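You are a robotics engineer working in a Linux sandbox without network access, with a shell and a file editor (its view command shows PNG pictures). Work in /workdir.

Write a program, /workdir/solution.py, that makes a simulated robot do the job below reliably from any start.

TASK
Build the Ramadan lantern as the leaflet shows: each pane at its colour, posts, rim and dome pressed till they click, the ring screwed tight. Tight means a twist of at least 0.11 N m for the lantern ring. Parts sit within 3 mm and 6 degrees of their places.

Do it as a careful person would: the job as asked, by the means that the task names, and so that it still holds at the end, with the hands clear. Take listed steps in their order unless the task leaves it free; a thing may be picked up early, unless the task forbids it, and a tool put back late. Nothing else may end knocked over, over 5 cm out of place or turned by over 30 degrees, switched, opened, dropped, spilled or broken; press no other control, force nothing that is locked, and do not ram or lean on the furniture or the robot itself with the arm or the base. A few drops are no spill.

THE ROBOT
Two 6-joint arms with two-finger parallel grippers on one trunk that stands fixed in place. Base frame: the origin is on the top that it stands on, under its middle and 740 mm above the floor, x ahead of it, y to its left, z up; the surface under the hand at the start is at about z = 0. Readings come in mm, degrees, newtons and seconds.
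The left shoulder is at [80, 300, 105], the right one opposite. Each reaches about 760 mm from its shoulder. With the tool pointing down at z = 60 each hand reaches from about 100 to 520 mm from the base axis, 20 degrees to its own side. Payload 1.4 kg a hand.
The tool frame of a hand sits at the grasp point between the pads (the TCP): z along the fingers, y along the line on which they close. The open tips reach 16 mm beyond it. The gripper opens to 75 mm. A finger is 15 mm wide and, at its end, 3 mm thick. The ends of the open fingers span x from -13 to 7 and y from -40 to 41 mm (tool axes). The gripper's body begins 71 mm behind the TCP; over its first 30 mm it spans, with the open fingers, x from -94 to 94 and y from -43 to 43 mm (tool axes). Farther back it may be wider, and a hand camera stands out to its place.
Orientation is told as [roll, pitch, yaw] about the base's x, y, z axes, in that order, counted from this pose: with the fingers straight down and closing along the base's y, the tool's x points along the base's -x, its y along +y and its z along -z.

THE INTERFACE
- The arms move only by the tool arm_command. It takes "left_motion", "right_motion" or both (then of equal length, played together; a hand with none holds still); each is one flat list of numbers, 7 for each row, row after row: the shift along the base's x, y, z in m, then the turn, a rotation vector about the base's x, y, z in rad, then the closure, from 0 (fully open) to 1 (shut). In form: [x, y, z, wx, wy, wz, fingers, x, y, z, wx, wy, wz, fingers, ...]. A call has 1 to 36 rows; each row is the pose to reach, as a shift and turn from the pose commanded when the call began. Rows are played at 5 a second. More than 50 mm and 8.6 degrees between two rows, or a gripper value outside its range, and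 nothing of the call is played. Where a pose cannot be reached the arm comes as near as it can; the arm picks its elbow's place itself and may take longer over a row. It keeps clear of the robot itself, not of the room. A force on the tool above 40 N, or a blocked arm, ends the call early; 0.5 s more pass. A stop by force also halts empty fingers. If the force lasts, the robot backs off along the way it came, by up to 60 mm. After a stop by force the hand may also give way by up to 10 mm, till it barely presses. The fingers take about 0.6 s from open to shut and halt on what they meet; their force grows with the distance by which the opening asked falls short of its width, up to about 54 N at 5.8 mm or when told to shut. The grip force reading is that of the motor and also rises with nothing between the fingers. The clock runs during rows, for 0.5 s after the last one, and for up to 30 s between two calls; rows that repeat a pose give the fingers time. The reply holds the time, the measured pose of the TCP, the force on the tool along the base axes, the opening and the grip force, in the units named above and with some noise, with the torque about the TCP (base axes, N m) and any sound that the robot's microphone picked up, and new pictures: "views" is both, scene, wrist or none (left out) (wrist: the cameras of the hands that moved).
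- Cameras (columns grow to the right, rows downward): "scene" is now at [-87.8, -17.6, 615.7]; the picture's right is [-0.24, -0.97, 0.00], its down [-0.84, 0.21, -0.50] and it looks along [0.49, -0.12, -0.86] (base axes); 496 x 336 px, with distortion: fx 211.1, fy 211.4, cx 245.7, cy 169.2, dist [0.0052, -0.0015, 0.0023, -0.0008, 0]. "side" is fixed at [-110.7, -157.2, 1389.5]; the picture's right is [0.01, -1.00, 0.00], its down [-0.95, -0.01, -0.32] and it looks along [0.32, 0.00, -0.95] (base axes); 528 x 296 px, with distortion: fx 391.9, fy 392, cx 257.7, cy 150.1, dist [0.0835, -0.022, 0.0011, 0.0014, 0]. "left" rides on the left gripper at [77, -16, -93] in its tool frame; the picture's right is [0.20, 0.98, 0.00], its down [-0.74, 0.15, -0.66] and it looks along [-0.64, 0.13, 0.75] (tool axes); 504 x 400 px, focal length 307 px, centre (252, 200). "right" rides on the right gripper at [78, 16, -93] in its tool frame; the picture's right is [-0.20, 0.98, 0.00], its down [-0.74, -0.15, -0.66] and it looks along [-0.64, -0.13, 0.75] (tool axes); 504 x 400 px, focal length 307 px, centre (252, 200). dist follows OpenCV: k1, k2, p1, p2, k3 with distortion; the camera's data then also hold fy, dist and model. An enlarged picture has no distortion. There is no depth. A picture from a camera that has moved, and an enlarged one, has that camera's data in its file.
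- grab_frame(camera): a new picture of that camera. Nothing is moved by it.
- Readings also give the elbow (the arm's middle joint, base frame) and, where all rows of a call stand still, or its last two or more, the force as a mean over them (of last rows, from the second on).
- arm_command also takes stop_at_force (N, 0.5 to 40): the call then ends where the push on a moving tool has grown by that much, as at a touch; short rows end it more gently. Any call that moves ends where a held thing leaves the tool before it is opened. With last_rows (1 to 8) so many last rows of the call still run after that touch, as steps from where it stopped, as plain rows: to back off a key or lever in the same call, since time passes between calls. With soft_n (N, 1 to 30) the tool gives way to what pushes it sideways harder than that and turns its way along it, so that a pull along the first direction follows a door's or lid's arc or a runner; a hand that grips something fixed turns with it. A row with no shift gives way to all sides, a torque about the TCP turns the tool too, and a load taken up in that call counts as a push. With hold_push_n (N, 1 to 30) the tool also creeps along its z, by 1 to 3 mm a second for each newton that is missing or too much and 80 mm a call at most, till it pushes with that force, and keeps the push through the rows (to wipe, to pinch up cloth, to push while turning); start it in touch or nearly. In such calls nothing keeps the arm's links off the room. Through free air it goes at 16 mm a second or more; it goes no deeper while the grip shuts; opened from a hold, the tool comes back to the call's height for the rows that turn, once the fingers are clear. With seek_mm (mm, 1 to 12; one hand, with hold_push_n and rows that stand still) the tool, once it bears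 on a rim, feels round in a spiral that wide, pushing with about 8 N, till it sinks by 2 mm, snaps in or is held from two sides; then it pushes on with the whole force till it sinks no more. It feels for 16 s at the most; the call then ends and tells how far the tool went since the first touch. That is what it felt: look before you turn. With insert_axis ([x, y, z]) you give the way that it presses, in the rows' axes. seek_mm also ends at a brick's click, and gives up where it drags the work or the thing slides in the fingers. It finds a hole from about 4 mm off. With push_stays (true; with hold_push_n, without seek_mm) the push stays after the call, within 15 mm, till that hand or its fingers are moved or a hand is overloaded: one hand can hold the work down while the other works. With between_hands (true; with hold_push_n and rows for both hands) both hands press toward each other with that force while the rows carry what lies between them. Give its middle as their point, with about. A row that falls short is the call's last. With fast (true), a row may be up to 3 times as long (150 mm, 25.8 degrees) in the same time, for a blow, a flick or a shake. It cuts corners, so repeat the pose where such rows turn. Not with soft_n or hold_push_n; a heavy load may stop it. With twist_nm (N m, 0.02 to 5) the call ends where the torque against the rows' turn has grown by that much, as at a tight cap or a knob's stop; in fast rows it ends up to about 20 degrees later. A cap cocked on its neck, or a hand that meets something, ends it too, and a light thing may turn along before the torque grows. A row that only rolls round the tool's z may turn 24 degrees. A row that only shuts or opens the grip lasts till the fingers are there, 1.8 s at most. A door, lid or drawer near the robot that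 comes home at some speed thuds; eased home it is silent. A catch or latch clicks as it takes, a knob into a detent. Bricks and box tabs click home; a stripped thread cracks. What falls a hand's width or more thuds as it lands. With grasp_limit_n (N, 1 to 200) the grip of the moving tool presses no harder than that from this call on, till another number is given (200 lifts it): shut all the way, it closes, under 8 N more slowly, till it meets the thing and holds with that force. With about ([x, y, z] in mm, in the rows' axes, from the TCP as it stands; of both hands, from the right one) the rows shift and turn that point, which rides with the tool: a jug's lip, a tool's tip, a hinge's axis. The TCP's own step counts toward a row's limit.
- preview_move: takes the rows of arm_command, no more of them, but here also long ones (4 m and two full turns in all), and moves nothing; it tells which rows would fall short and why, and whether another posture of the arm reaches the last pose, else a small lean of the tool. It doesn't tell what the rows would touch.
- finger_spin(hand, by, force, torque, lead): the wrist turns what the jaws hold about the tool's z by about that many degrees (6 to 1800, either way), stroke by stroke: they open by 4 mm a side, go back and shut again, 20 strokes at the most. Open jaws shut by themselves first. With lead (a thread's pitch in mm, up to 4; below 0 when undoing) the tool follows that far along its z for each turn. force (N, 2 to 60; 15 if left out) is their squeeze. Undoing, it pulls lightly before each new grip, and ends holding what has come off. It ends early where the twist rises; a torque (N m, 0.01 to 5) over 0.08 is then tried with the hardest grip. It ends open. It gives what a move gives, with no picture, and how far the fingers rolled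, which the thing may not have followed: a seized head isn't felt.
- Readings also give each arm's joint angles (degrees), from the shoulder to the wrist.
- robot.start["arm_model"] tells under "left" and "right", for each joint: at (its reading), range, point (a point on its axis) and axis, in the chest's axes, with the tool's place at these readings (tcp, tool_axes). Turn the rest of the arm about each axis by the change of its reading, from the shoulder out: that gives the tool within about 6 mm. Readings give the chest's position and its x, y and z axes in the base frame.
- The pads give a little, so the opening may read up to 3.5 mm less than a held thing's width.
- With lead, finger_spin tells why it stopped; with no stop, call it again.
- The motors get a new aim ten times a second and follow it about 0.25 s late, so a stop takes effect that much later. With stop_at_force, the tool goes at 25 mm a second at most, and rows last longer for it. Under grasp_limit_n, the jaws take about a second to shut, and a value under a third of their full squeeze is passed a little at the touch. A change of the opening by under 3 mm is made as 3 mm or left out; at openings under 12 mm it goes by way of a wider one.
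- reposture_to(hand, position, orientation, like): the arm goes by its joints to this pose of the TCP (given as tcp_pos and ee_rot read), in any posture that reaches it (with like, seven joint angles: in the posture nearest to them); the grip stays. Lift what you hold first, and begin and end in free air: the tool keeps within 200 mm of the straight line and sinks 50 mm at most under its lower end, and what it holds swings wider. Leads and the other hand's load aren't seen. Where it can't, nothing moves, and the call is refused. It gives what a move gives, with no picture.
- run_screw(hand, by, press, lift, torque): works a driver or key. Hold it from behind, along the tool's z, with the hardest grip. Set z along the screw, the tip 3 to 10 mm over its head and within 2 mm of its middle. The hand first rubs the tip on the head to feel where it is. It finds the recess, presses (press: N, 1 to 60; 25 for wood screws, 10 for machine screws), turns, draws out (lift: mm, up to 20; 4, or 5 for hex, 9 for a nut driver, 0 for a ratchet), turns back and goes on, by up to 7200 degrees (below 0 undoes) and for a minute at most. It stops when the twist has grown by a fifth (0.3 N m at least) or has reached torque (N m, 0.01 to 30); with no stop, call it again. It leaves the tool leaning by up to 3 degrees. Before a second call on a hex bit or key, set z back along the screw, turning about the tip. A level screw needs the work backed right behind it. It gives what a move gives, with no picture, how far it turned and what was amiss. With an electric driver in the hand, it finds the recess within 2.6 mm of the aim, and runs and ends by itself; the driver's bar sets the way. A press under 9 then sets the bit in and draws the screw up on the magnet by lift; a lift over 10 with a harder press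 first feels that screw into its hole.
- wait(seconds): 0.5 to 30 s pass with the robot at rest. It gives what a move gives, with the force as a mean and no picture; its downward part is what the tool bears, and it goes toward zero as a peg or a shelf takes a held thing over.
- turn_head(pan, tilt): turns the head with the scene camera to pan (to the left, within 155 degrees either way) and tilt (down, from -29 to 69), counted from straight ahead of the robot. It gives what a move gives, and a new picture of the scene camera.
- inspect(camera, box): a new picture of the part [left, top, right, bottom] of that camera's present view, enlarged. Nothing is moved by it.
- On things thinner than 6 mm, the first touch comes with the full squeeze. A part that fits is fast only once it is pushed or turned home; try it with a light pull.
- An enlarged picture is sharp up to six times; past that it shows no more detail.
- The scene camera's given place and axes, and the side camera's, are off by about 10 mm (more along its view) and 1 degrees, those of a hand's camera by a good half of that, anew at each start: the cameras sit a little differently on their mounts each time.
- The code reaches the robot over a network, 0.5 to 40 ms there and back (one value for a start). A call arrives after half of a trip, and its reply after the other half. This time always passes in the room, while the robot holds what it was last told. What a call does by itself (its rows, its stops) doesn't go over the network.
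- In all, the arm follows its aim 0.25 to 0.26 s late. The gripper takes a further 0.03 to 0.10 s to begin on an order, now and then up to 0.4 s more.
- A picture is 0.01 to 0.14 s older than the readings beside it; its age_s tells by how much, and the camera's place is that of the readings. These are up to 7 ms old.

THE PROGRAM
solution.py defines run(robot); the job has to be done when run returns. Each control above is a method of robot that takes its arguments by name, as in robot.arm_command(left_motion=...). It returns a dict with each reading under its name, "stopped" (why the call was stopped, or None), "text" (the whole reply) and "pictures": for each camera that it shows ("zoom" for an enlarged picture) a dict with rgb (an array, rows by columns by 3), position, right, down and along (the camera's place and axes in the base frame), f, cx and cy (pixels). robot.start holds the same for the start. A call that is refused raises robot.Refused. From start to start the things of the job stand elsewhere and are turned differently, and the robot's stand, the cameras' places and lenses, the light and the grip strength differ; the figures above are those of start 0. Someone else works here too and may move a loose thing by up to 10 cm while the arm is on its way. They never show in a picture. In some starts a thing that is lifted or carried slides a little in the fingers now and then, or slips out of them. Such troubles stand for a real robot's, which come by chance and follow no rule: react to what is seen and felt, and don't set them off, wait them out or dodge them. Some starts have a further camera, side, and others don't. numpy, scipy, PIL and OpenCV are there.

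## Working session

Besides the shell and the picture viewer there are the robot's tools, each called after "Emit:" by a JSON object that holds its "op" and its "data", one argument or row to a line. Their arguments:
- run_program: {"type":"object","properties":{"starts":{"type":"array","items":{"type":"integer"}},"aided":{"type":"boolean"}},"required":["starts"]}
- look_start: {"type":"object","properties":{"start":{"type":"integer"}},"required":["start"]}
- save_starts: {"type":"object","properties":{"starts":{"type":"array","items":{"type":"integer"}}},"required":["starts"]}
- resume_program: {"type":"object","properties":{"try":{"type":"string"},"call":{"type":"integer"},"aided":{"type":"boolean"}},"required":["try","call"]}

Start 0 reads:
time: 0.0
left_tcp_pos: [397.0, 294.6, 120.7]
left_ee_rot: [-0.5, 0.7, 0.1]
left_contact_force: [0.1, 0.1, -0.8]
left_ft_torque: [0.01, 0.02, 0.01]
left_width: 75.0
left_gripper_force: 0.1
left_joint angles: [0.5, 25.2, 0.0, 74.8, 80.7, 89.4, 0.7]
left_elbow: [192.0, 299.2, 343.9]
right_tcp_pos: [307.0, -295.6, 125.5]
right_ee_rot: [0.5, 0.8, -0.1]
right_contact_force: [0.0, 0.9, 0.8]
right_ft_torque: [-0.05, 0.0, 0.0]
right_width: 75.0
right_gripper_force: 0.1
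right_joint angles: [0.6, 4.8, 0.0, 99.7, 76.3, 89.5, 0.6]
right_elbow: [101.8, -299.9, 368.0]
chest position: [-0.2, -0.0, 105.0]
chest axes: [[1.0, 0.0, 0.0], [0.0, 1.0, 0.0], [0.0, 0.0, 1.0]]
head pan, tilt: [-13.7, 59.9]
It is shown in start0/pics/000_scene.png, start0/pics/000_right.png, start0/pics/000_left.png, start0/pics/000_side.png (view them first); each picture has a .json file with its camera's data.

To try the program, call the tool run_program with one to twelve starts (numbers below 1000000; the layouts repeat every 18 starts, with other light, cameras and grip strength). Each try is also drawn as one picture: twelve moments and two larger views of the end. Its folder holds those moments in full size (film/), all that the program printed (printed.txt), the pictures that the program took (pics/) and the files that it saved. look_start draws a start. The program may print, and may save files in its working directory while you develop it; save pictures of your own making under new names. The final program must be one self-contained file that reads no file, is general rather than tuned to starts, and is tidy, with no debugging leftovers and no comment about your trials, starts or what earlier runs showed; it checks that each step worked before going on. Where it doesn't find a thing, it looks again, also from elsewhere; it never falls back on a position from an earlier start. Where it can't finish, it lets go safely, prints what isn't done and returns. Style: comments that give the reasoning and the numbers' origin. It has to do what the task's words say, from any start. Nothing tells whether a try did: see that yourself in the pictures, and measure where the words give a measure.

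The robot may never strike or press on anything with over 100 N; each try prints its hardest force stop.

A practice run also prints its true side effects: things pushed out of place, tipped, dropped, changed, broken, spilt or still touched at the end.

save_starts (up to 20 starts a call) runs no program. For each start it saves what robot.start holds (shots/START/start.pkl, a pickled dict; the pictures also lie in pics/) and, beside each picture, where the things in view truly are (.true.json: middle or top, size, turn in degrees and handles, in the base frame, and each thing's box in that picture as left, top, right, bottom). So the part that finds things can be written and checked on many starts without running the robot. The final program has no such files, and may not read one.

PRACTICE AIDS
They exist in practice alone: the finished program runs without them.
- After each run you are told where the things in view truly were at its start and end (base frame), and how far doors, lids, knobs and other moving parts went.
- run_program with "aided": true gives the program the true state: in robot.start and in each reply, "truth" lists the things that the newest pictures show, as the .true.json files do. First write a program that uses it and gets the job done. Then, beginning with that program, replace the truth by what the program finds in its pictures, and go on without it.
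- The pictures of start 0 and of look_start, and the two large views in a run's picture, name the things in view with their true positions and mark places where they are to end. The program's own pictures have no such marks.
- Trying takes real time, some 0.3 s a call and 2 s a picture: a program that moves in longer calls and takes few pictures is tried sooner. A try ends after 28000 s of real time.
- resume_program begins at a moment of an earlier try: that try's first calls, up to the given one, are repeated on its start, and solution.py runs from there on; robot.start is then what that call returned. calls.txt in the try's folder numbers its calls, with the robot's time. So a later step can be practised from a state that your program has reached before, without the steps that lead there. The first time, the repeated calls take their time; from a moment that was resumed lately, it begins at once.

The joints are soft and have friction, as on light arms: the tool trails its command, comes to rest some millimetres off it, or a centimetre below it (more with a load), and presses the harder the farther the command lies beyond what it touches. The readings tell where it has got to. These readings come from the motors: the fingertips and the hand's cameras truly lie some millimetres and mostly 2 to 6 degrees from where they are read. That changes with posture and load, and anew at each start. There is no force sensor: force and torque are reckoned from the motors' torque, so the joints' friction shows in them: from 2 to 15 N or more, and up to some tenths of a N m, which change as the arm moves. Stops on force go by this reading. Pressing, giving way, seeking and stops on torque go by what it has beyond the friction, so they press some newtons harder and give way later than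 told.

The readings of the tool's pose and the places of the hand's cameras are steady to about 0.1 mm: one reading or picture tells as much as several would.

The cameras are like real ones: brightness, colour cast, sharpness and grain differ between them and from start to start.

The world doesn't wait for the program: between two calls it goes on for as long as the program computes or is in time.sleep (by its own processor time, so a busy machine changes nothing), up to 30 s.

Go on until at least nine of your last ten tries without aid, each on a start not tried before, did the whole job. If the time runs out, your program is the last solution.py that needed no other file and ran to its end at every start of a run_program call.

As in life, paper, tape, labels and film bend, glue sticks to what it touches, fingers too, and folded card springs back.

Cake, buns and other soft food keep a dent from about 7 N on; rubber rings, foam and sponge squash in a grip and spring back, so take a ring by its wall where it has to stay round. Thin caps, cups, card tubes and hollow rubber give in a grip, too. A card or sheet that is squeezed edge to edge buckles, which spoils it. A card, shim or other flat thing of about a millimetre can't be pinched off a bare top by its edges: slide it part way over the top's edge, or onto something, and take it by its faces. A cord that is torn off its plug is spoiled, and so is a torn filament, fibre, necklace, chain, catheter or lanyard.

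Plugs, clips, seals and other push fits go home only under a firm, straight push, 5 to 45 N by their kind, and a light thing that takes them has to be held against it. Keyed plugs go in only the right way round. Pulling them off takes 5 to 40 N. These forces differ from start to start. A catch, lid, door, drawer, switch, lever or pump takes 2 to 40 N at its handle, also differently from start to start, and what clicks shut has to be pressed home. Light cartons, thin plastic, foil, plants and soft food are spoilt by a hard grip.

```bash
cd /workdir; ls -laR . | head -80; cat start0/pics/*.json; nproc; free -g; python3 -V; python3 -c "import cv2, scipy, numpy; print(cv2.__version__, scipy.__version__, numpy.__version__)"
```

```text
.:
total 16
drwxr-xr-x  4 agent agent 4096 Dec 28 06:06 .
drwxr-xr-x 22 root  root  4096 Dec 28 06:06 ..
drwxr-xr-x  2 agent agent 4096 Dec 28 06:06 pics
drwxr-xr-x  3 agent agent 4096 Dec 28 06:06 start0

./pics:
total 8
drwxr-xr-x 2 agent agent 4096 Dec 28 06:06 .
drwxr-xr-x 4 agent agent 4096 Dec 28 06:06 ..

./start0:
total 12
drwxr-xr-x 3 agent agent 4096 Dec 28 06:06 .
drwxr-xr-x 4 agent agent 4096 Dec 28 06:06 ..
drwxr-xr-x 2 agent agent 4096 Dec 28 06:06 pics

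./start0/pics:
total 924
drwxr-xr-x 2 agent agent   4096 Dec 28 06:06 .
drwxr-xr-x 3 agent agent   4096 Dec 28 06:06 ..
-rw-r--r-- 1 agent agent    195 Jan  1  1970 000_left.json
-rw-r--r-- 1 agent agent 202920 Jan  1  1970 000_left.png
-rw-r--r-- 1 agent agent    195 Jan  1  1970 000_right.json
-rw-r--r-- 1 agent agent 287564 Jan  1  1970 000_right.png
-rw-r--r-- 1 agent agent    274 Jan  1  1970 000_scene.json
-rw-r--r-- 1 agent agent 214396 Jan  1  1970 000_scene.png
-rw-r--r-- 1 agent agent    275 Jan  1  1970 000_side.json
-rw-r--r-- 1 agent agent 205635 Jan  1  1970 000_side.png
{"position": [321.5, 279.1, 215.0], "right": [-0.2047, 0.9788, -0.006], "down": [0.7459, 0.1598, 0.6466], "along": [0.6338, 0.1279, -0.7628], "f": 306.7, "cx": 252.0, "cy": 200.0, "age_s": 0.027}{"position": [230.6, -279.3, 219.5], "right": [0.2041, 0.9789, 0.0066], "down": [0.7467, -0.16, 0.6457], "along": [0.6332, -0.1268, -0.7636], "f": 306.7, "cx": 252.0, "cy": 200.0, "age_s": 0.038}{"position": [-87.8, -17.6, 615.7], "right": [-0.2376, -0.9714, 0.0], "down": [-0.8402, 0.2055, -0.5019], "along": [0.4875, -0.1192, -0.865], "f": 211.1, "cx": 245.7, "cy": 169.2, "fy": 211.4, "dist": [0.0052, -0.0015, 0.0023, -0.0008, 0], "model": "radial", "age_s": 0.037}{"position": [-110.7, -157.2, 1389.5], "right": [0.0146, -0.9999, 0.0], "down": [-0.9471, -0.0139, -0.3205], "along": [0.3205, 0.0047, -0.9472], "f": 391.9, "cx": 257.7, "cy": 150.1, "fy": 392.0, "dist": [0.0835, -0.022, 0.0011, 0.0014, 0], "model": "radial", "age_s": 0.116}2
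               total        used        free      shared  buff/cache   available
Mem:               3           0           3           0           0           3
Swap:              0           0           0
Python 3.13.15
4.12.0 1.16.1 2.3.5
```

View /workdir/start0/pics/000_scene.png

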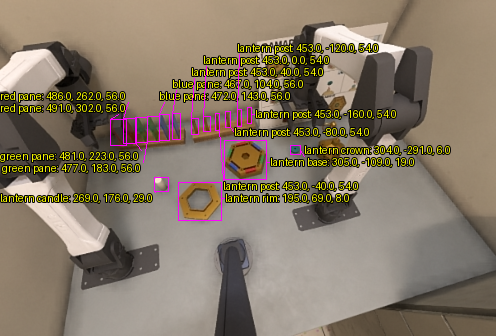

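View /workdir/start0/pics/000_right.png

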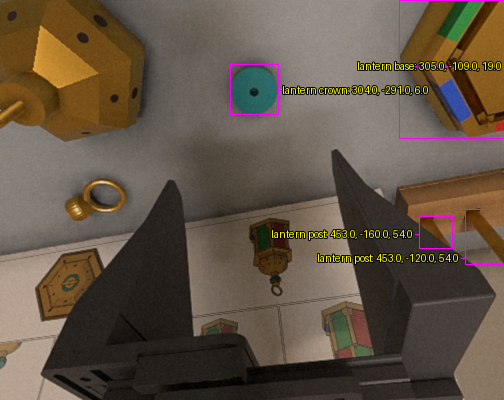

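View /workdir/start0/pics/000_left.png

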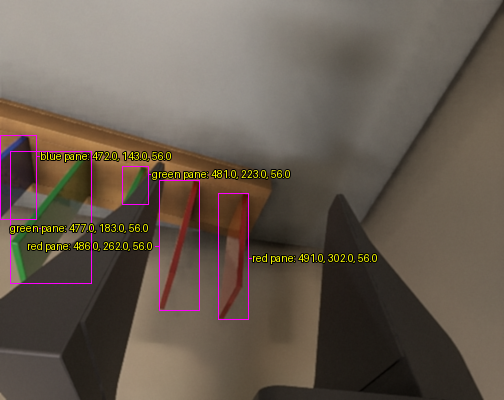

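View /workdir/start0/pics/000_side.png

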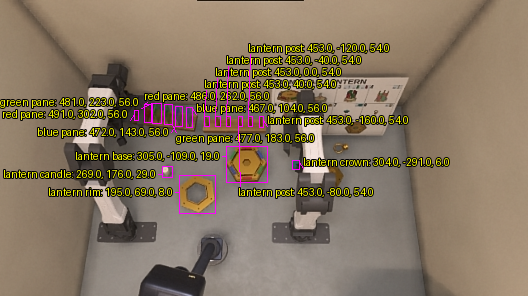

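Emit:
{"op": "save_starts", "data": {
  "starts": [0,1,2,3,4,5,6,7,8,9,10,11,12,13,14,15,16,17]
}}

```text
shots/0: start.pkl, pics/000_scene.true.json, pics/000_right.true.json, pics/000_left.true.json, pics/000_side.true.json
shots/1: start.pkl, pics/000_scene.true.json, pics/000_right.true.json, pics/000_left.true.json, pics/000_side.true.json
shots/2: start.pkl, pics/000_scene.true.json, pics/000_right.true.json, pics/000_left.true.json, pics/000_side.true.json
shots/3: start.pkl, pics/000_scene.true.json, pics/000_right.true.json, pics/000_left.true.json, pics/000_side.true.json
shots/4: start.pkl, pics/000_scene.true.json, pics/000_right.true.json, pics/000_left.true.json, pics/000_side.true.json
shots/5: start.pkl, pics/000_scene.true.json, pics/000_right.true.json, pics/000_left.true.json, pics/000_side.true.json
shots/6: start.pkl, pics/000_scene.true.json, pics/000_right.true.json, pics/000_left.true.json, pics/000_side.true.json
shots/7: start.pkl, pics/000_scene.true.json, pics/000_right.true.json, pics/000_left.true.json, pics/000_side.true.json
shots/8: start.pkl, pics/000_scene.true.json, pics/000_right.true.json, pics/000_left.true.json, pics/000_side.true.json
shots/9: start.pkl, pics/000_scene.true.json, pics/000_right.true.json, pics/000_left.true.json, pics/000_side.true.json
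shots/10: start.pkl, pics/000_scene.true.json, pics/000_right.true.json, pics/000_left.true.json, pics/000_side.true.json
shots/11: start.pkl, pics/000_scene.true.json, pics/000_right.true.json, pics/000_left.true.json, pics/000_side.true.json
shots/12: start.pkl, pics/000_scene.true.json, pics/000_right.true.json, pics/000_left.true.json, pics/000_side.true.json
shots/13: start.pkl, pics/000_scene.true.json, pics/000_right.true.json, pics/000_left.true.json, pics/000_side.true.json
shots/14: start.pkl, pics/000_scene.true.json, pics/000_right.true.json, pics/000_left.true.json, pics/000_side.true.json
shots/15: start.pkl, pics/000_scene.true.json, pics/000_right.true.json, pics/000_left.true.json, pics/000_side.true.json
shots/16: start.pkl, pics/000_scene.true.json, pics/000_right.true.json, pics/000_left.true.json, pics/000_side.true.json
shots/17: start.pkl, pics/000_scene.true.json, pics/000_right.true.json, pics/000_left.true.json, pics/000_side.true.json
```

```bash
cd /workdir; ls -R shots/0; for f in shots/0/pics/*.true.json; do echo $f; cat $f; echo; done; python3 -c "
import pickle
d=pickle.load(open('shots/0/start.pkl','rb'))
for k,v in d.items():
    if k=='pictures':
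        for c,p in v.items(): print(c,{kk:(vv if kk!='rgb' else vv.shape) for kk,vv in p.items()})
    else: print(k,repr(v))
"
```

```text
shots/0:
pics
start.pkl

shots/0/pics:
000_left.json
000_left.png
000_left.true.json
000_right.json
000_right.png
000_right.true.json
000_scene.json
000_scene.png
000_scene.true.json
000_side.json
000_side.png
000_side.true.json
shots/0/pics/000_left.true.json
{"time_s": 0.0, "things": [{"name": "lantern base", "centre": [305.0, -109.0, 19.0], "size": [154.0, 133.0, 38.0], "yaw": -88.0, "tilt": 0, "foot_top_z": [0.0, 38.0]}, {"name": "lantern candle", "centre": [269.0, 176.0, 29.0], "size": [22.0, 22.0, 58.0], "yaw": -149.0, "tilt": 0, "foot_top_z": [0.0, 58.0]}, {"name": "red pane", "centre": [491.0, 302.0, 56.0], "size": [42.0, 4.0, 102.0], "yaw": -7.0, "tilt": 2, "foot_top_z": [5.0, 107.0], "box": [218, 193, 248, 319]}, {"name": "green pane", "centre": [481.0, 223.0, 56.0], "size": [42.0, 4.0, 102.0], "yaw": -7.0, "tilt": 2, "foot_top_z": [5.0, 107.0], "box": [122, 166, 148, 204]}, {"name": "blue pane", "centre": [472.0, 143.0, 56.0], "size": [42.0, 4.0, 102.0], "yaw": -7.0, "tilt": 2, "foot_top_z": [5.0, 107.0], "box": [0, 135, 36, 219]}, {"name": "red pane", "centre": [486.0, 262.0, 56.0], "size": [42.0, 4.0, 102.0], "yaw": -7.0, "tilt": 2, "foot_top_z": [5.0, 107.0], "box": [159, 180, 199, 310]}, {"name": "green pane", "centre": [477.0, 183.0, 56.0], "size": [42.0, 4.0, 102.0], "yaw": -7.0, "tilt": 2, "foot_top_z": [5.0, 107.0], "box": [10, 151, 91, 283]}, {"name": "blue pane", "centre": [467.0, 104.0, 56.0], "size": [42.0, 4.0, 102.0], "yaw": -7.0, "tilt": 2, "foot_top_z": [5.0, 107.0]}, {"name": "lantern crown", "centre": [304.0, -291.0, 6.0], "size": [34.0, 34.0, 12.0], "yaw": 144.0, "tilt": 0, "foot_top_z": [0.0, 12.0]}, {"name":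 "lantern post", "centre": [453.0, 40.0, 54.0], "size": [11.0, 11.0, 98.0], "yaw": -90.0, "tilt": 0, "foot_top_z": [5.0, 103.0]}, {"name": "lantern post", "centre": [453.0, 0.0, 54.0], "size": [11.0, 11.0, 98.0], "yaw": -90.0, "tilt": 0, "foot_top_z": [5.0, 103.0]}, {"name": "lantern post", "centre": [453.0, -40.0, 54.0], "size": [11.0, 11.0, 98.0], "yaw": -90.0, "tilt": 0, "foot_top_z": [5.0, 103.0]}, {"name": "lantern post", "centre": [453.0, -80.0, 54.0], "size": [11.0, 11.0, 98.0], "yaw": -90.0, "tilt": 0, "foot_top_z": [5.0, 103.0]}, {"name": "lantern post", "centre": [453.0, -120.0, 54.0], "size": [11.0, 11.0, 98.0], "yaw": -90.0, "tilt": 0, "foot_top_z": [5.0, 103.0]}, {"name": "lantern post", "centre": [453.0, -160.0, 54.0], "size": [11.0, 11.0, 98.0], "yaw": -90.0, "tilt": 0, "foot_top_z": [5.0, 103.0]}, {"name": "lantern rim", "centre": [195.0, 69.0, 8.0], "size": [138.0, 120.0, 16.0], "yaw": 10.0, "tilt": 0, "foot_top_z": [0.0, 16.0]}]}
shots/0/pics/000_right.true.json
{"time_s": 0.0, "things": [{"name": "lantern base", "centre": [305.0, -109.0, 19.0], "size": [154.0, 133.0, 38.0], "yaw": -88.0, "tilt": 0, "foot_top_z": [0.0, 38.0], "box": [399, 0, 504, 138]}, {"name": "lantern candle", "centre": [269.0, 176.0, 29.0], "size": [22.0, 22.0, 58.0], "yaw": -149.0, "tilt": 0, "foot_top_z": [0.0, 58.0]}, {"name": "red pane", "centre": [491.0, 302.0, 56.0], "size": [42.0, 4.0, 102.0], "yaw": -7.0, "tilt": 2, "foot_top_z": [5.0, 107.0]}, {"name": "green pane", "centre": [481.0, 223.0, 56.0], "size": [42.0, 4.0, 102.0], "yaw": -7.0, "tilt": 2, "foot_top_z": [5.0, 107.0]}, {"name": "blue pane", "centre": [472.0, 143.0, 56.0], "size": [42.0, 4.0, 102.0], "yaw": -7.0, "tilt": 2, "foot_top_z": [5.0, 107.0]}, {"name": "red pane", "centre": [486.0, 262.0, 56.0], "size": [42.0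, 4.0, 102.0], "yaw": -7.0, "tilt": 2, "foot_top_z": [5.0, 107.0]}, {"name": "green pane", "centre": [477.0, 183.0, 56.0], "size": [42.0, 4.0, 102.0], "yaw": -7.0, "tilt": 2, "foot_top_z": [5.0, 107.0]}, {"name": "blue pane", "centre": [467.0, 104.0, 56.0], "size": [42.0, 4.0, 102.0], "yaw": -7.0, "tilt": 2, "foot_top_z": [5.0, 107.0]}, {"name": "lantern crown", "centre": [304.0, -291.0, 6.0], "size": [34.0, 34.0, 12.0], "yaw": 144.0, "tilt": 0, "foot_top_z": [0.0, 12.0], "box": [230, 64, 278, 114]}, {"name": "lantern post", "centre": [453.0, 40.0, 54.0], "size": [11.0, 11.0, 98.0], "yaw": -90.0, "tilt": 0, "foot_top_z": [5.0, 103.0]}, {"name": "lantern post", "centre": [453.0, 0.0, 54.0], "size": [11.0, 11.0, 98.0], "yaw": -90.0, "tilt": 0, "foot_top_z": [5.0, 103.0]}, {"name": "lantern post", "centre": [453.0, -40.0, 54.0], "size": [11.0, 11.0, 98.0], "yaw": -90.0, "tilt": 0, "foot_top_z": [5.0, 103.0]}, {"name": "lantern post", "centre": [453.0, -80.0, 54.0], "size": [11.0, 11.0, 98.0], "yaw": -90.0, "tilt": 0, "foot_top_z": [5.0, 103.0]}, {"name": "lantern post", "centre": [453.0, -120.0, 54.0], "size": [11.0, 11.0, 98.0], "yaw": -90.0, "tilt": 0, "foot_top_z": [5.0, 103.0], "box": [465, 209, 504, 264]}, {"name": "lantern post", "centre": [453.0, -160.0, 54.0], "size": [11.0, 11.0, 98.0], "yaw": -90.0, "tilt": 0, "foot_top_z": [5.0, 103.0], "box": [419, 216, 452, 248]}, {"name": "lantern rim", "centre": [195.0, 69.0, 8.0], "size": [138.0, 120.0, 16.0], "yaw": 10.0, "tilt": 0, "foot_top_z": [0.0, 16.0]}]}
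shots/0/pics/000_scene.true.json
{"time_s": 0.0, "things": [{"name": "lantern base", "centre": [305.0, -109.0, 19.0], "size": [154.0, 133.0, 38.0], "yaw": -88.0, "tilt": 0, "foot_top_z": [0.0, 38.0], "box": [224, 140, 266, 179]}, {"name": "lantern candle", "centre": [269.0, 176.0, 29.0], "size": [22.0, 22.0, 58.0], "yaw": -149.0, "tilt": 0, "foot_top_z": [0.0, 58.0], "box": [154, 177, 168, 191]}, {"name": "red pane", "centre": [491.0, 302.0, 56.0], "size": [42.0, 4.0, 102.0], "yaw": -7.0, "tilt": 2, "foot_top_z": [5.0, 107.0], "box": [110, 119, 126, 145]}, {"name": "green pane", "centre": [481.0, 223.0, 56.0], "size": [42.0, 4.0, 102.0], "yaw": -7.0, "tilt": 2, "foot_top_z": [5.0, 107.0], "box": [135, 117, 147, 142]}, {"name": "blue pane", "centre": [472.0, 143.0, 56.0], "size": [42.0, 4.0, 102.0], "yaw": -7.0, "tilt": 2, "foot_top_z": [5.0, 107.0], "box": [159, 114, 169, 140]}, {"name": "red pane", "centre": [486.0, 262.0, 56.0], "size": [42.0, 4.0, 102.0], "yaw": -7.0, "tilt": 2, "foot_top_z": [5.0, 107.0], "box": [123, 118, 136, 143]}, {"name": "green pane", "centre": [477.0, 183.0, 56.0], "size": [42.0, 4.0, 102.0], "yaw": -7.0, "tilt": 2, "foot_top_z": [5.0, 107.0], "box": [147, 116, 159, 141]}, {"name": "blue pane", "centre": [467.0, 104.0, 56.0], "size": [42.0, 4.0, 102.0], "yaw": -7.0, "tilt": 2, "foot_top_z": [5.0, 107.0], "box": [172, 113, 180, 139]}, {"name": "lantern crown", "centre": [304.0, -291.0, 6.0], "size": [34.0, 34.0, 12.0], "yaw": 144.0, "tilt": 0, "foot_top_z": [0.0, 12.0], "box": [290, 145, 300, 154]}, {"name": "lantern post", "centre": [453.0, 40.0, 54.0], "size": [11.0, 11.0, 98.0], "yaw": -90.0, "tilt": 0, "foot_top_z": [5.0, 103.0], "box": [191, 118, 198, 134]}, {"name": "lantern post", "centre": [453.0, 0.0, 54.0], "size": [11.0, 11.0, 98.0],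 "yaw": -90.0, "tilt": 0, "foot_top_z": [5.0, 103.0], "box": [203, 116, 210, 131]}, {"name": "lantern post", "centre": [453.0, -40.0, 54.0], "size": [11.0, 11.0, 98.0], "yaw": -90.0, "tilt": 0, "foot_top_z": [5.0, 103.0], "box": [215, 113, 219, 130]}, {"name": "lantern post", "centre": [453.0, -80.0, 54.0], "size": [11.0, 11.0, 98.0], "yaw": -90.0, "tilt": 0, "foot_top_z": [5.0, 103.0], "box": [225, 111, 230, 127]}, {"name": "lantern post", "centre": [453.0, -120.0, 54.0], "size": [11.0, 11.0, 98.0], "yaw": -90.0, "tilt": 0, "foot_top_z": [5.0, 103.0], "box": [237, 109, 241, 126]}, {"name": "lantern post", "centre": [453.0, -160.0, 54.0], "size": [11.0, 11.0, 98.0], "yaw": -90.0, "tilt": 0, "foot_top_z": [5.0, 103.0], "box": [247, 107, 251, 123]}, {"name": "lantern rim", "centre": [195.0, 69.0, 8.0], "size": [138.0, 120.0, 16.0], "yaw": 10.0, "tilt": 0, "foot_top_z": [0.0, 16.0], "box": [178, 182, 221, 220]}]}
shots/0/pics/000_side.true.json
{"time_s": 0.0, "things": [{"name": "lantern base", "centre": [305.0, -109.0, 19.0], "size": [154.0, 133.0, 38.0], "yaw": -88.0, "tilt": 0, "foot_top_z": [0.0, 38.0], "box": [226, 146, 267, 182]}, {"name": "lantern candle", "centre": [269.0, 176.0, 29.0], "size": [22.0, 22.0, 58.0], "yaw": -149.0, "tilt": 0, "foot_top_z": [0.0, 58.0], "box": [162, 166, 172, 177]}, {"name": "red pane", "centre": [491.0, 302.0, 56.0], "size": [42.0, 4.0, 102.0], "yaw": -7.0, "tilt": 2, "foot_top_z": [5.0, 107.0], "box": [134, 110, 138, 120]}, {"name": "green pane", "centre": [481.0, 223.0, 56.0], "size": [42.0, 4.0, 102.0], "yaw": -7.0, "tilt": 2, "foot_top_z": [5.0, 107.0], "box": [152, 103, 161, 123]}, {"name": "blue pane", "centre": [472.0, 143.0, 56.0], "size": [42.0, 4.0, 102.0], "yaw": -7.0, "tilt": 2, "foot_top_z": [5.0, 107.0], "box": [175, 106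, 182, 126]}, {"name": "red pane", "centre": [486.0, 262.0, 56.0], "size": [42.0, 4.0, 102.0], "yaw": -7.0, "tilt": 2, "foot_top_z": [5.0, 107.0], "box": [144, 104, 151, 122]}, {"name": "green pane", "centre": [477.0, 183.0, 56.0], "size": [42.0, 4.0, 102.0], "yaw": -7.0, "tilt": 2, "foot_top_z": [5.0, 107.0], "box": [164, 104, 172, 124]}, {"name": "blue pane", "centre": [467.0, 104.0, 56.0], "size": [42.0, 4.0, 102.0], "yaw": -7.0, "tilt": 2, "foot_top_z": [5.0, 107.0], "box": [186, 107, 192, 127]}, {"name": "lantern crown", "centre": [304.0, -291.0, 6.0], "size": [34.0, 34.0, 12.0], "yaw": 144.0, "tilt": 0, "foot_top_z": [0.0, 12.0], "box": [292, 160, 299, 169]}, {"name": "lantern post", "centre": [453.0, 40.0, 54.0], "size": [11.0, 11.0, 98.0], "yaw": -90.0, "tilt": 0, "foot_top_z": [5.0, 103.0], "box": [204, 116, 209, 126]}, {"name": "lantern post", "centre": [453.0, 0.0, 54.0], "size": [11.0, 11.0, 98.0], "yaw": -90.0, "tilt": 0, "foot_top_z": [5.0, 103.0], "box": [215, 116, 220, 126]}, {"name": "lantern post", "centre": [453.0, -40.0, 54.0], "size": [11.0, 11.0, 98.0], "yaw": -90.0, "tilt": 0, "foot_top_z": [5.0, 103.0], "box": [226, 116, 230, 126]}, {"name": "lantern post", "centre": [453.0, -80.0, 54.0], "size": [11.0, 11.0, 98.0], "yaw": -90.0, "tilt": 0, "foot_top_z": [5.0, 103.0], "box": [238, 116, 242, 126]}, {"name": "lantern post", "centre": [453.0, -120.0, 54.0], "size": [11.0, 11.0, 98.0], "yaw": -90.0, "tilt": 0, "foot_top_z": [5.0, 103.0], "box": [248, 116, 252, 126]}, {"name": "lantern post", "centre": [453.0, -160.0, 54.0], "size": [11.0, 11.0, 98.0], "yaw": -90.0, "tilt": 0, "foot_top_z": [5.0, 103.0], "box": [259, 116, 263, 127]}, {"name": "lantern rim", "centre": [195.0, 69.0, 8.0], "size": [138.0, 120.0, 16.0], "yaw": 10.0, "tilt": 0, "foot_top_z":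 [0.0, 16.0], "box": [179, 175, 215, 213]}]}
stopped None
text 'time: 0.0\nleft_tcp_pos: [397.0, 294.6, 120.7]\nleft_ee_rot: [-0.5, 0.7, 0.1]\nleft_contact_force: [0.1, 0.1, -0.8]\nleft_ft_torque: [0.01, 0.02, 0.01]\nleft_width: 75.0\nleft_gripper_force: 0.1\nleft_joint angles: [0.5, 25.2, 0.0, 74.8, 80.7, 89.4, 0.7]\nleft_elbow: [192.0, 299.2, 343.9]\nright_tcp_pos: [307.0, -295.6, 125.5]\nright_ee_rot: [0.5, 0.8, -0.1]\nright_contact_force: [0.0, 0.9, 0.8]\nright_ft_torque: [-0.05, 0.0, 0.0]\nright_width: 75.0\nright_gripper_force: 0.1\nright_joint angles: [0.6, 4.8, 0.0, 99.7, 76.3, 89.5, 0.6]\nright_elbow: [101.8, -299.9, 368.0]\nchest position: [-0.2, -0.0, 105.0]\nchest axes: [[1.0, 0.0, 0.0], [0.0, 1.0, 0.0], [0.0, 0.0, 1.0]]\nhead pan, tilt: [-13.7, 59.9]'
time 0.0
left_tcp_pos [397.0, 294.6, 120.7]
left_ee_rot [-0.5, 0.7, 0.1]
left_contact_force [0.1, 0.1, -0.8]
left_ft_torque [0.01, 0.02, 0.01]
left_width 75.0
left_gripper_force 0.1
left_joint angles [0.5, 25.2, 0.0, 74.8, 80.7, 89.4, 0.7]
left_elbow [192.0, 299.2, 343.9]
right_tcp_pos [307.0, -295.6, 125.5]
right_ee_rot [0.5, 0.8, -0.1]
right_contact_force [0.0, 0.9, 0.8]
right_ft_torque [-0.05, 0.0, 0.0]
right_width 75.0
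right_gripper_force 0.1
right_joint angles [0.6, 4.8, 0.0, 99.7, 76.3, 89.5, 0.6]
right_elbow [101.8, -299.9, 368.0]
chest position [-0.2, -0.0, 105.0]
chest axes [[1.0, 0.0, 0.0], [0.0, 1.0, 0.0], [0.0, 0.0, 1.0]]
head pan, tilt [-13.7, 59.9]
scene {'position': array([-87.8, -17.6, 615.7]), 'right': array([-0.2376, -0.9714,  0.    ]), 'down': array([-0.8402,  0.2055, -0.5019]), 'along': array([ 0.4875, -0.1192, -0.865 ]), 'f': 211.1, 'cx': 245.7, 'cy': 169.2, 'fy': 211.4, 'dist': array([ 0.0052, -0.0015,  0.0023, -0.0008,  0.    ]), 'model': 'radial', 'age_s': 0.037, 'rgb': (336, 496, 3)}
right {'position': array([ 230.6, -279.3,  219.5]), 'right': array([0.2041, 0.9789, 0.0066]), 'down': array([ 0.7467, -0.16  ,  0.6457]), 'along': array([ 0.6332, -0.1268, -0.7636]), 'f': 306.7, 'cx': 252.0, 'cy': 200.0, 'age_s': 0.038, 'rgb': (400, 504, 3)}
left {'position': array([321.5, 279.1, 215. ]), 'right': array([-0.2047,  0.9788, -0.006 ]), 'down': array([0.7459, 0.1598, 0.6466]), 'along': array([ 0.6338,  0.1279, -0.7628]), 'f': 306.7, 'cx': 252.0, 'cy': 200.0, 'age_s': 0.027, 'rgb': (400, 504, 3)}
side {'position': array([-110.7, -157.2, 1389.5]), 'right': array([ 0.0146, -0.9999,  0.    ]), 'down': array([-0.9471, -0.0139, -0.3205]), 'along': array([ 0.3205,  0.0047, -0.9472]), 'f': 391.9, 'cx': 257.7, 'cy': 150.1, 'fy': 392.0, 'dist': array([ 0.0835, -0.022 ,  0.0011,  0.0014,  0.    ]), 'model': 'radial', 'age_s': 0.116, 'rgb': (296, 528, 3)}
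arm_model {'left': {'at': [0.52, 25.22, 0.0, 74.8, 80.68, 89.44, 0.65], 'range': [[-148.0, 173.0], [-88.0, 118.0], [0.0, 0.0], [2.0, 175.0], [-88.0, 88.0], [2.0, 178.0], [-118.0, 118.0]], 'point': [[60.0, 300.0, -40.9], [80.0, 299.8, 0.0], [80.0, 299.8, 0.0], [192.5, 298.8, 238.9], [444.2, 296.5, 255.3], [482.8, 296.2, 180.9], [442.8, 296.2, 146.1]], 'axis': [[0.0, 0.0, -1.0], [0.0091, 1.0, 0.0], [0.0, 0.0, 0.0], [0.0091, 1.0, 0.0], [0.0091, 1.0, 0.0], [0.9999, -0.0091, -0.0122], [0.0123, 0.0096, 0.9999]], 'slides': [False, False, False, False, False, False, False], 'tcp': [397.2, 294.8, 15.6], 'tool_axes': [[-0.9999, -0.0023, 0.0123], [-0.0024, 1.0, -0.0096], [-0.0123, -0.0096, -0.9999]]}, 'right': {'at': [0.59, 4.76, 0.0, 99.69, 76.32, 89.49, 0.65], 'range': [[-148.0, 173.0], [-88.0, 118.0], [0.0, 0.0], [2.0, 175.0], [-88.0, 88.0], [2.0, 178.0], [-118.0, 118.0]], 'point': [[60.0, -300.0, -40.9], [80.0, -299.8, 0.0], [80.0, -299.8, 0.0], [101.9, -299.5, 263.1], [354.1, -297.0, 260.1], [392.6, -296.6, 185.6], [352.6, -296.7, 150.8]], 'axis': [[0.0, 0.0, 1.0], [-0.0103, 0.9999, 0.0], [0.0, 0.0, 0.0], [-0.0103, 0.9999, 0.0], [-0.0103, 0.9999, 0.0], [-0.9999, -0.0103, 0.0134], [-0.0135, 0.0087, -0.9999]], 'slides': [False, False, False, False, False, False, False], 'tcp': [306.9, -295.5, 20.4], 'tool_axes': [[-0.9999, 0.0011, 0.0135], [0.0012, 1.0, 0.0087], [-0.0135, 0.0087, -0.9999]]}}
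```

```bash
cd /workdir; mkdir -p tmp; cat > tmp/mont.py <<'E'
import pickle, numpy as np, cv2, json, os
for cam in ['scene','side']:
    ims=[]
    for s in range(18):
        d=pickle.load(open(f'shots/{s}/start.pkl','rb'))
        if cam not in d['pictures']: 
            im=np.zeros((336,496,3),np.uint8)
        else:
            im=d['pictures'][cam]['rgb'][:,:,::-1].copy()
            print(s,cam,im.shape,d['pictures'][cam]['position'],d['pictures'][cam]['f'])
        im=cv2.resize(im,(496,336))
        cv2.putText(im,str(s),(5,20),0,0.7,(0,255,255),2)
        ims.append(im)
    for k in range(2):
        sub=ims[9*k:9*k+9]
        cv2.imwrite(f'tmp/{cam}{k}.png',np.vstack([np.hstack(sub[i*3:i*3+3]) for i in range(3)]))
for s in range(18):
    t=json.load(open(f'shots/{s}/pics/000_scene.true.json'))['things']
    d=pickle.load(open(f'shots/{s}/start.pkl','rb'))
    print(s, d['left_tcp_pos'], d['right_tcp_pos'], d['chest position'], d['head pan, tilt'], d['arm_model']['left']['point'][0],[ (k,v['rgb'].shape, v['f']) for k,v in d['pictures'].items()])
    for x in t: print('   ',x['name'],x['centre'],x['size'],x['yaw'],x['tilt'],x['foot_top_z'])
E
python3 tmp/mont.py > tmp/o.txt; grep -v "pane\|post" tmp/o.txt
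```

```text
0 scene (336, 496, 3) [-87.8 -17.6 615.7] 211.1
1 scene (336, 496, 3) [-84.6 -17.9 618.8] 221.0
2 scene (336, 496, 3) [-91.5 -14.9 611.8] 216.1
3 scene (336, 496, 3) [-84.2  10.1 617.8] 248.9
4 scene (336, 496, 3) [-79.  -17.7 624.8] 193.4
5 scene (336, 496, 3) [-82.6 -18.8 621. ] 254.8
6 scene (336, 496, 3) [-82.7 -21.9 621.8] 250.2
7 scene (336, 496, 3) [-81.7  -9.6 620.2] 254.4
8 scene (336, 496, 3) [-83.5  -7.5 618.1] 264.4
9 scene (336, 496, 3) [-7.130e+01  6.000e-01  6.323e+02] 208.5
10 scene (336, 496, 3) [-81.7 -14.  621. ] 253.8
11 scene (336, 496, 3) [-85.7 -17.4 617.6] 204.5
12 scene (336, 496, 3) [-79.6  -0.7 621.8] 263.3
13 scene (336, 496, 3) [-84.6  -7.7 617. ] 216.4
14 scene (336, 496, 3) [-79.9  -8.7 622. ] 253.3
15 scene (336, 496, 3) [-80.9   2.6 620.5] 205.5
16 scene (336, 496, 3) [-76.2 -23.6 630. ] 204.6
17 scene (336, 496, 3) [-80.6 -17.5 622.9] 193.8
0 side (296, 528, 3) [-110.7 -157.2 1389.5] 391.9
1 side (296, 528, 3) [ -13.6   54.4 1096.9] 391.9
2 side (296, 528, 3) [ 377.7 -372.6 1082. ] 272.5
3 side (296, 528, 3) [ 171.9   26.5 1126.4] 323.0
4 side (296, 528, 3) [ 151.3 -392.2 1123.2] 242.4
5 side (296, 528, 3) [ 353.6 -467.  1067.1] 246.8
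6 side (296, 528, 3) [ 219.2 -365.  1427.2] 361.7
7 side (296, 528, 3) [ -57.1 -246.5 1053. ] 370.7
8 side (296, 528, 3) [ -40.  -271.9 1084.5] 325.8
9 side (296, 528, 3) [ 347.9 -417.6 1070.4] 259.7
10 side (296, 528, 3) [  39.6 -214.3 1069.4] 355.5
11 side (296, 528, 3) [ -72.    -4.2 1028. ] 391.9
12 side (296, 528, 3) [ -66.1 -199.  1081.9] 303.9
13 side (296, 528, 3) [  88.5 -227.  1443.5] 391.9
14 side (296, 528, 3) [ 284.8 -192.3 1104.1] 327.9
15 side (296, 528, 3) [ 348.2 -202.9 1133.4] 318.7
16 side (296, 528, 3) [  68.7 -185.1 1128.5] 391.9
17 side (296, 528, 3) [ 128.5  -88.7 1099.3] 391.9
0 [397.0, 294.6, 120.7] [307.0, -295.6, 125.5] [-0.2, -0.0, 105.0] [-13.7, 59.9] [60.0, 300.0, -40.9] [('scene', (336, 496, 3), 211.1), ('right', (400, 504, 3), 306.7), ('left', (400, 504, 3), 306.7), ('side', (296, 528, 3), 391.9)]
    lantern base [305.0, -109.0, 19.0] [154.0, 133.0, 38.0] -88.0 0 [0.0, 38.0]
    lantern candle [269.0, 176.0, 29.0] [22.0, 22.0, 58.0] -149.0 0 [0.0, 58.0]
    lantern crown [304.0, -291.0, 6.0] [34.0, 34.0, 12.0] 144.0 0 [0.0, 12.0]
    lantern rim [195.0, 69.0, 8.0] [138.0, 120.0, 16.0] 10.0 0 [0.0, 16.0]
1 [397.6, 294.8, 125.6] [306.8, -295.6, 125.7] [0.1, -0.2, 105.2] [-13.4, 57.5] [60.0, 300.0, -40.9] [('scene', (336, 496, 3), 221.0), ('right', (400, 504, 3), 306.7), ('left', (400, 504, 3), 306.7), ('side', (296, 528, 3), 391.9)]
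    lantern base [302.0, -129.0, 19.0] [154.0, 133.0, 38.0] 74.0 0 [0.0, 38.0]
    lantern candle [433.0, 89.0, 29.0] [22.0, 22.0, 58.0] 12.0 0 [0.0, 58.0]
    lantern crown [249.0, -297.0, 6.0] [34.0, 34.0, 12.0] 169.0 0 [0.0, 12.0]
    lantern rim [288.0, 89.0, 8.0] [138.0, 120.0, 16.0] -101.0 0 [0.0, 16.0]
2 [397.8, 294.6, 126.0] [305.8, -295.0, 126.4] [0.0, 0.1, 105.0] [-12.3, 62.9] [60.0, 300.0, -40.9] [('scene', (336, 496, 3), 216.1), ('right', (400, 504, 3), 306.7), ('left', (400, 504, 3), 306.7), ('side', (296, 528, 3), 272.5)]
    lantern base [262.0, -160.0, 19.0] [154.0, 133.0, 38.0] 87.0 0 [0.0, 38.0]
    lantern candle [375.0, 224.0, 29.0] [22.0, 22.0, 58.0] 178.0 0 [0.0, 58.0]
    lantern crown [373.0, -533.0, 6.0] [34.0, 34.0, 12.0] 126.0 0 [0.0, 12.0]
    lantern rim [278.0, 38.0, 8.0] [138.0, 120.0, 16.0] -92.0 0 [0.0, 16.0]
3 [257.6, 479.3, 124.9] [306.1, -295.7, 126.9] [0.0, -0.1, 105.0] [7.6, 58.3] [60.0, 300.0, -40.9] [('scene', (336, 496, 3), 248.9), ('right', (400, 504, 3), 306.7), ('left', (400, 504, 3), 306.7), ('side', (296, 528, 3), 323.0)]
    lantern base [257.0, 16.0, 19.0] [154.0, 133.0, 38.0] 168.0 0 [0.0, 38.0]
    lantern candle [284.0, 441.0, 29.0] [22.0, 22.0, 58.0] 124.0 0 [0.0, 58.0]
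    lantern crown [352.0, -250.0, 6.0] [34.0, 34.0, 12.0] -19.0 0 [0.0, 12.0]
    lantern rim [230.0, 259.0, 8.0] [138.0, 120.0, 16.0] 95.0 0 [0.0, 16.0]
4 [398.4, 294.5, 123.6] [300.8, -296.8, 128.1] [0.2, -0.0, 105.1] [-12.3, 53.3] [60.0, 300.0, -40.9] [('scene', (336, 496, 3), 193.4), ('right', (400, 504, 3), 306.7), ('left', (400, 504, 3), 306.7), ('side', (296, 528, 3), 242.4)]
    lantern base [313.0, -123.0, 19.0] [154.0, 133.0, 38.0] 115.0 0 [0.0, 38.0]
    lantern candle [408.0, 395.0, 29.0] [22.0, 22.0, 58.0] -99.0 0 [0.0, 58.0]
    lantern crown [336.0, -607.0, 6.0] [34.0, 34.0, 12.0] -35.0 0 [0.0, 12.0]
    lantern rim [219.0, 78.0, 8.0] [138.0, 120.0, 16.0] 111.0 0 [0.0, 16.0]
5 [396.4, 295.0, 128.2] [306.0, -295.4, 126.0] [0.0, -0.1, 104.8] [-13.6, 55.9] [60.0, 300.0, -40.9] [('scene', (336, 496, 3), 254.8), ('right', (400, 504, 3), 306.7), ('left', (400, 504, 3), 306.7), ('side', (296, 528, 3), 246.8)]
    lantern base [271.0, -156.0, 19.0] [154.0, 133.0, 38.0] -176.0 0 [0.0, 38.0]
    lantern candle [120.0, -113.0, 29.0] [22.0, 22.0, 58.0] 83.0 0 [0.0, 58.0]
    lantern crown [268.0, -445.0, 6.0] [34.0, 34.0, 12.0] -149.0 0 [0.0, 12.0]
    lantern rim [329.0, 20.0, 8.0] [138.0, 120.0, 16.0] -88.0 0 [0.0, 16.0]
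6 [397.4, 294.7, 125.4] [307.2, -295.4, 125.3] [-0.1, -0.0, 105.1] [-15.8, 55.4] [60.0, 300.0, -40.9] [('scene', (336, 496, 3), 250.2), ('right', (400, 504, 3), 306.7), ('left', (400, 504, 3), 306.7), ('side', (296, 528, 3), 361.7)]
    lantern base [268.0, -181.0, 19.0] [154.0, 133.0, 38.0] -163.0 0 [0.0, 38.0]
    lantern candle [365.0, 203.0, 29.0] [22.0, 22.0, 58.0] 119.0 0 [0.0, 58.0]
    lantern crown [366.0, -334.0, 6.0] [34.0, 34.0, 12.0] 116.0 0 [0.0, 12.0]
    lantern rim [233.0, 86.0, 8.0] [138.0, 120.0, 16.0] -70.0 0 [0.0, 16.0]
7 [398.3, 294.3, 128.6] [306.8, -295.4, 125.8] [0.1, -0.1, 105.1] [-7.0, 56.5] [60.0, 300.0, -40.9] [('scene', (336, 496, 3), 254.4), ('right', (400, 504, 3), 306.7), ('left', (400, 504, 3), 306.7), ('side', (296, 528, 3), 370.7)]
    lantern base [240.0, -121.0, 19.0] [154.0, 133.0, 38.0] -20.0 0 [0.0, 38.0]
    lantern candle [514.0, 118.0, 29.0] [22.0, 22.0, 58.0] -102.0 0 [0.0, 58.0]
    lantern crown [359.0, -493.0, 6.0] [34.0, 34.0, 12.0] 47.0 0 [0.0, 12.0]
    lantern rim [326.0, 75.0, 8.0] [138.0, 120.0, 16.0] -81.0 0 [0.0, 16.0]
8 [397.4, 294.6, 120.7] [306.6, -294.9, 125.8] [-0.1, -0.1, 104.9] [-5.5, 58.0] [60.0, 300.0, -40.9] [('scene', (336, 496, 3), 264.4), ('right', (400, 504, 3), 306.7), ('left', (400, 504, 3), 306.7), ('side', (296, 528, 3), 325.8)]
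    lantern base [333.0, -105.0, 19.0] [154.0, 133.0, 38.0] -90.0 0 [0.0, 38.0]
    lantern candle [404.0, 435.0, 29.0] [22.0, 22.0, 58.0] 116.0 0 [0.0, 58.0]
    lantern crown [308.0, -540.0, 6.0] [34.0, 34.0, 12.0] -146.0 0 [0.0, 12.0]
    lantern rim [299.0, 162.0, 8.0] [138.0, 120.0, 16.0] -133.0 0 [0.0, 16.0]
9 [397.1, 295.1, 127.8] [308.0, -295.0, 125.2] [0.1, 0.2, 104.9] [0.4, 48.2] [60.0, 300.0, -40.9] [('scene', (336, 496, 3), 208.5), ('right', (400, 504, 3), 306.7), ('left', (400, 504, 3), 306.7), ('side', (296, 528, 3), 259.7)]
    lantern base [333.0, -150.0, 19.0] [154.0, 133.0, 38.0] -89.0 0 [0.0, 38.0]
    lantern candle [452.0, 387.0, 29.0] [22.0, 22.0, 58.0] 102.0 0 [0.0, 58.0]
    lantern crown [361.0, -423.0, 6.0] [34.0, 34.0, 12.0] 61.0 0 [0.0, 12.0]
    lantern rim [288.0, 43.0, 8.0] [138.0, 120.0, 16.0] -90.0 0 [0.0, 16.0]
10 [399.4, 294.6, 116.0] [307.1, -295.4, 125.6] [-0.2, 0.0, 104.9] [-10.1, 56.0] [60.0, 300.0, -40.9] [('scene', (336, 496, 3), 253.8), ('right', (400, 504, 3), 306.7), ('left', (400, 504, 3), 306.7), ('side', (296, 528, 3), 355.5)]
    lantern base [247.0, -101.0, 19.0] [154.0, 133.0, 38.0] 174.0 0 [0.0, 38.0]
    lantern candle [515.0, 198.0, 29.0] [22.0, 22.0, 58.0] 5.0 0 [0.0, 58.0]
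    lantern crown [324.0, -412.0, 6.0] [34.0, 34.0, 12.0] -75.0 0 [0.0, 12.0]
    lantern rim [279.0, 132.0, 8.0] [138.0, 120.0, 16.0] 151.0 0 [0.0, 16.0]
11 [398.3, 294.3, 126.0] [305.7, -295.2, 127.5] [0.0, -0.0, 104.8] [-13.2, 58.4] [60.0, 300.0, -40.9] [('scene', (336, 496, 3), 204.5), ('right', (400, 504, 3), 306.7), ('left', (400, 504, 3), 306.7), ('side', (296, 528, 3), 391.9)]
    lantern base [290.0, -122.0, 19.0] [154.0, 133.0, 38.0] -9.0 0 [0.0, 38.0]
    lantern candle [357.0, 276.0, 29.0] [22.0, 22.0, 58.0] -131.0 0 [0.0, 58.0]
    lantern crown [332.0, -314.0, 6.0] [34.0, 34.0, 12.0] 132.0 0 [0.0, 12.0]
    lantern rim [266.0, 87.0, 8.0] [138.0, 120.0, 16.0] -120.0 0 [0.0, 16.0]
12 [397.4, 294.5, 126.9] [307.2, -295.9, 125.3] [-0.1, 0.2, 104.9] [-0.6, 55.3] [60.0, 300.0, -40.9] [('scene', (336, 496, 3), 263.3), ('right', (400, 504, 3), 306.7), ('left', (400, 504, 3), 306.7), ('side', (296, 528, 3), 303.9)]
    lantern base [335.0, -110.0, 19.0] [154.0, 133.0, 38.0] -87.0 0 [0.0, 38.0]
    lantern candle [337.0, 400.0, 29.0] [22.0, 22.0, 58.0] -149.0 0 [0.0, 58.0]
    lantern crown [174.0, -211.0, 6.0] [34.0, 34.0, 12.0] -109.0 0 [0.0, 12.0]
    lantern rim [295.0, 138.0, 8.0] [138.0, 120.0, 16.0] 111.0 0 [0.0, 16.0]
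13 [306.0, 295.4, 127.8] [292.7, -375.3, 126.4] [-0.0, -0.1, 105.1] [-5.8, 58.8] [60.0, 300.0, -40.9] [('scene', (336, 496, 3), 216.4), ('right', (400, 504, 3), 306.7), ('left', (400, 504, 3), 306.7), ('side', (296, 528, 3), 391.9)]
    lantern base [186.0, -69.0, 19.0] [154.0, 133.0, 38.0] 11.0 0 [0.0, 38.0]
    lantern candle [310.0, -28.0, 29.0] [22.0, 22.0, 58.0] 124.0 0 [0.0, 58.0]
    lantern crown [310.0, -143.0, 6.0] [34.0, 34.0, 12.0] -81.0 0 [0.0, 12.0]
    lantern rim [221.0, 149.0, 8.0] [138.0, 120.0, 16.0] -86.0 0 [0.0, 16.0]
14 [396.0, 294.8, 118.5] [307.3, -295.1, 123.7] [0.0, -0.2, 104.9] [-6.2, 55.2] [60.0, 300.0, -40.9] [('scene', (336, 496, 3), 253.3), ('right', (400, 504, 3), 306.7), ('left', (400, 504, 3), 306.7), ('side', (296, 528, 3), 327.9)]
    lantern base [289.0, -129.0, 19.0] [154.0, 133.0, 38.0] -33.0 0 [0.0, 38.0]
    lantern candle [265.0, 252.0, 29.0] [22.0, 22.0, 58.0] -8.0 0 [0.0, 58.0]
    lantern crown [329.0, -506.0, 6.0] [34.0, 34.0, 12.0] -92.0 0 [0.0, 12.0]
    lantern rim [272.0, 106.0, 8.0] [138.0, 120.0, 16.0] -155.0 0 [0.0, 16.0]
15 [398.6, 294.8, 125.6] [307.0, -295.5, 125.3] [0.0, 0.0, 104.9] [1.9, 56.3] [60.0, 300.0, -40.9] [('scene', (336, 496, 3), 205.5), ('right', (400, 504, 3), 306.7), ('left', (400, 504, 3), 306.7), ('side', (296, 528, 3), 318.7)]
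    lantern base [313.0, -78.0, 19.0] [154.0, 133.0, 38.0] -109.0 0 [0.0, 38.0]
    lantern candle [509.0, 359.0, 29.0] [22.0, 22.0, 58.0] 2.0 0 [0.0, 58.0]
    lantern crown [195.0, -419.0, 6.0] [34.0, 34.0, 12.0] -41.0 0 [0.0, 12.0]
    lantern rim [335.0, 100.0, 8.0] [138.0, 120.0, 16.0] -90.0 0 [0.0, 16.0]
16 [396.1, 294.6, 126.2] [306.3, -295.4, 125.4] [0.0, -0.0, 105.1] [-15.7, 49.7] [60.0, 300.0, -40.9] [('scene', (336, 496, 3), 204.6), ('right', (400, 504, 3), 306.7), ('left', (400, 504, 3), 306.7), ('side', (296, 528, 3), 391.9)]
    lantern base [330.0, -135.0, 19.0] [154.0, 133.0, 38.0] -90.0 0 [0.0, 38.0]
    lantern candle [284.0, 222.0, 29.0] [22.0, 22.0, 58.0] 12.0 0 [0.0, 58.0]
    lantern crown [286.0, -419.0, 6.0] [34.0, 34.0, 12.0] -9.0 0 [0.0, 12.0]
    lantern rim [257.0, 70.0, 8.0] [138.0, 120.0, 16.0] 175.0 0 [0.0, 16.0]
17 [398.5, 294.6, 125.7] [306.3, -294.8, 125.6] [0.0, 0.0, 105.1] [-12.4, 54.5] [60.0, 300.0, -40.9] [('scene', (336, 496, 3), 193.8), ('right', (400, 504, 3), 306.7), ('left', (400, 504, 3), 306.7), ('side', (296, 528, 3), 391.9)]
    lantern base [315.0, -125.0, 19.0] [154.0, 133.0, 38.0] -100.0 0 [0.0, 38.0]
    lantern candle [518.0, 267.0, 29.0] [22.0, 22.0, 58.0] 108.0 0 [0.0, 58.0]
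    lantern crown [352.0, -279.0, 6.0] [34.0, 34.0, 12.0] -8.0 0 [0.0, 12.0]
    lantern rim [189.0, 49.0, 8.0] [138.0, 120.0, 16.0] 7.0 0 [0.0, 16.0]
```

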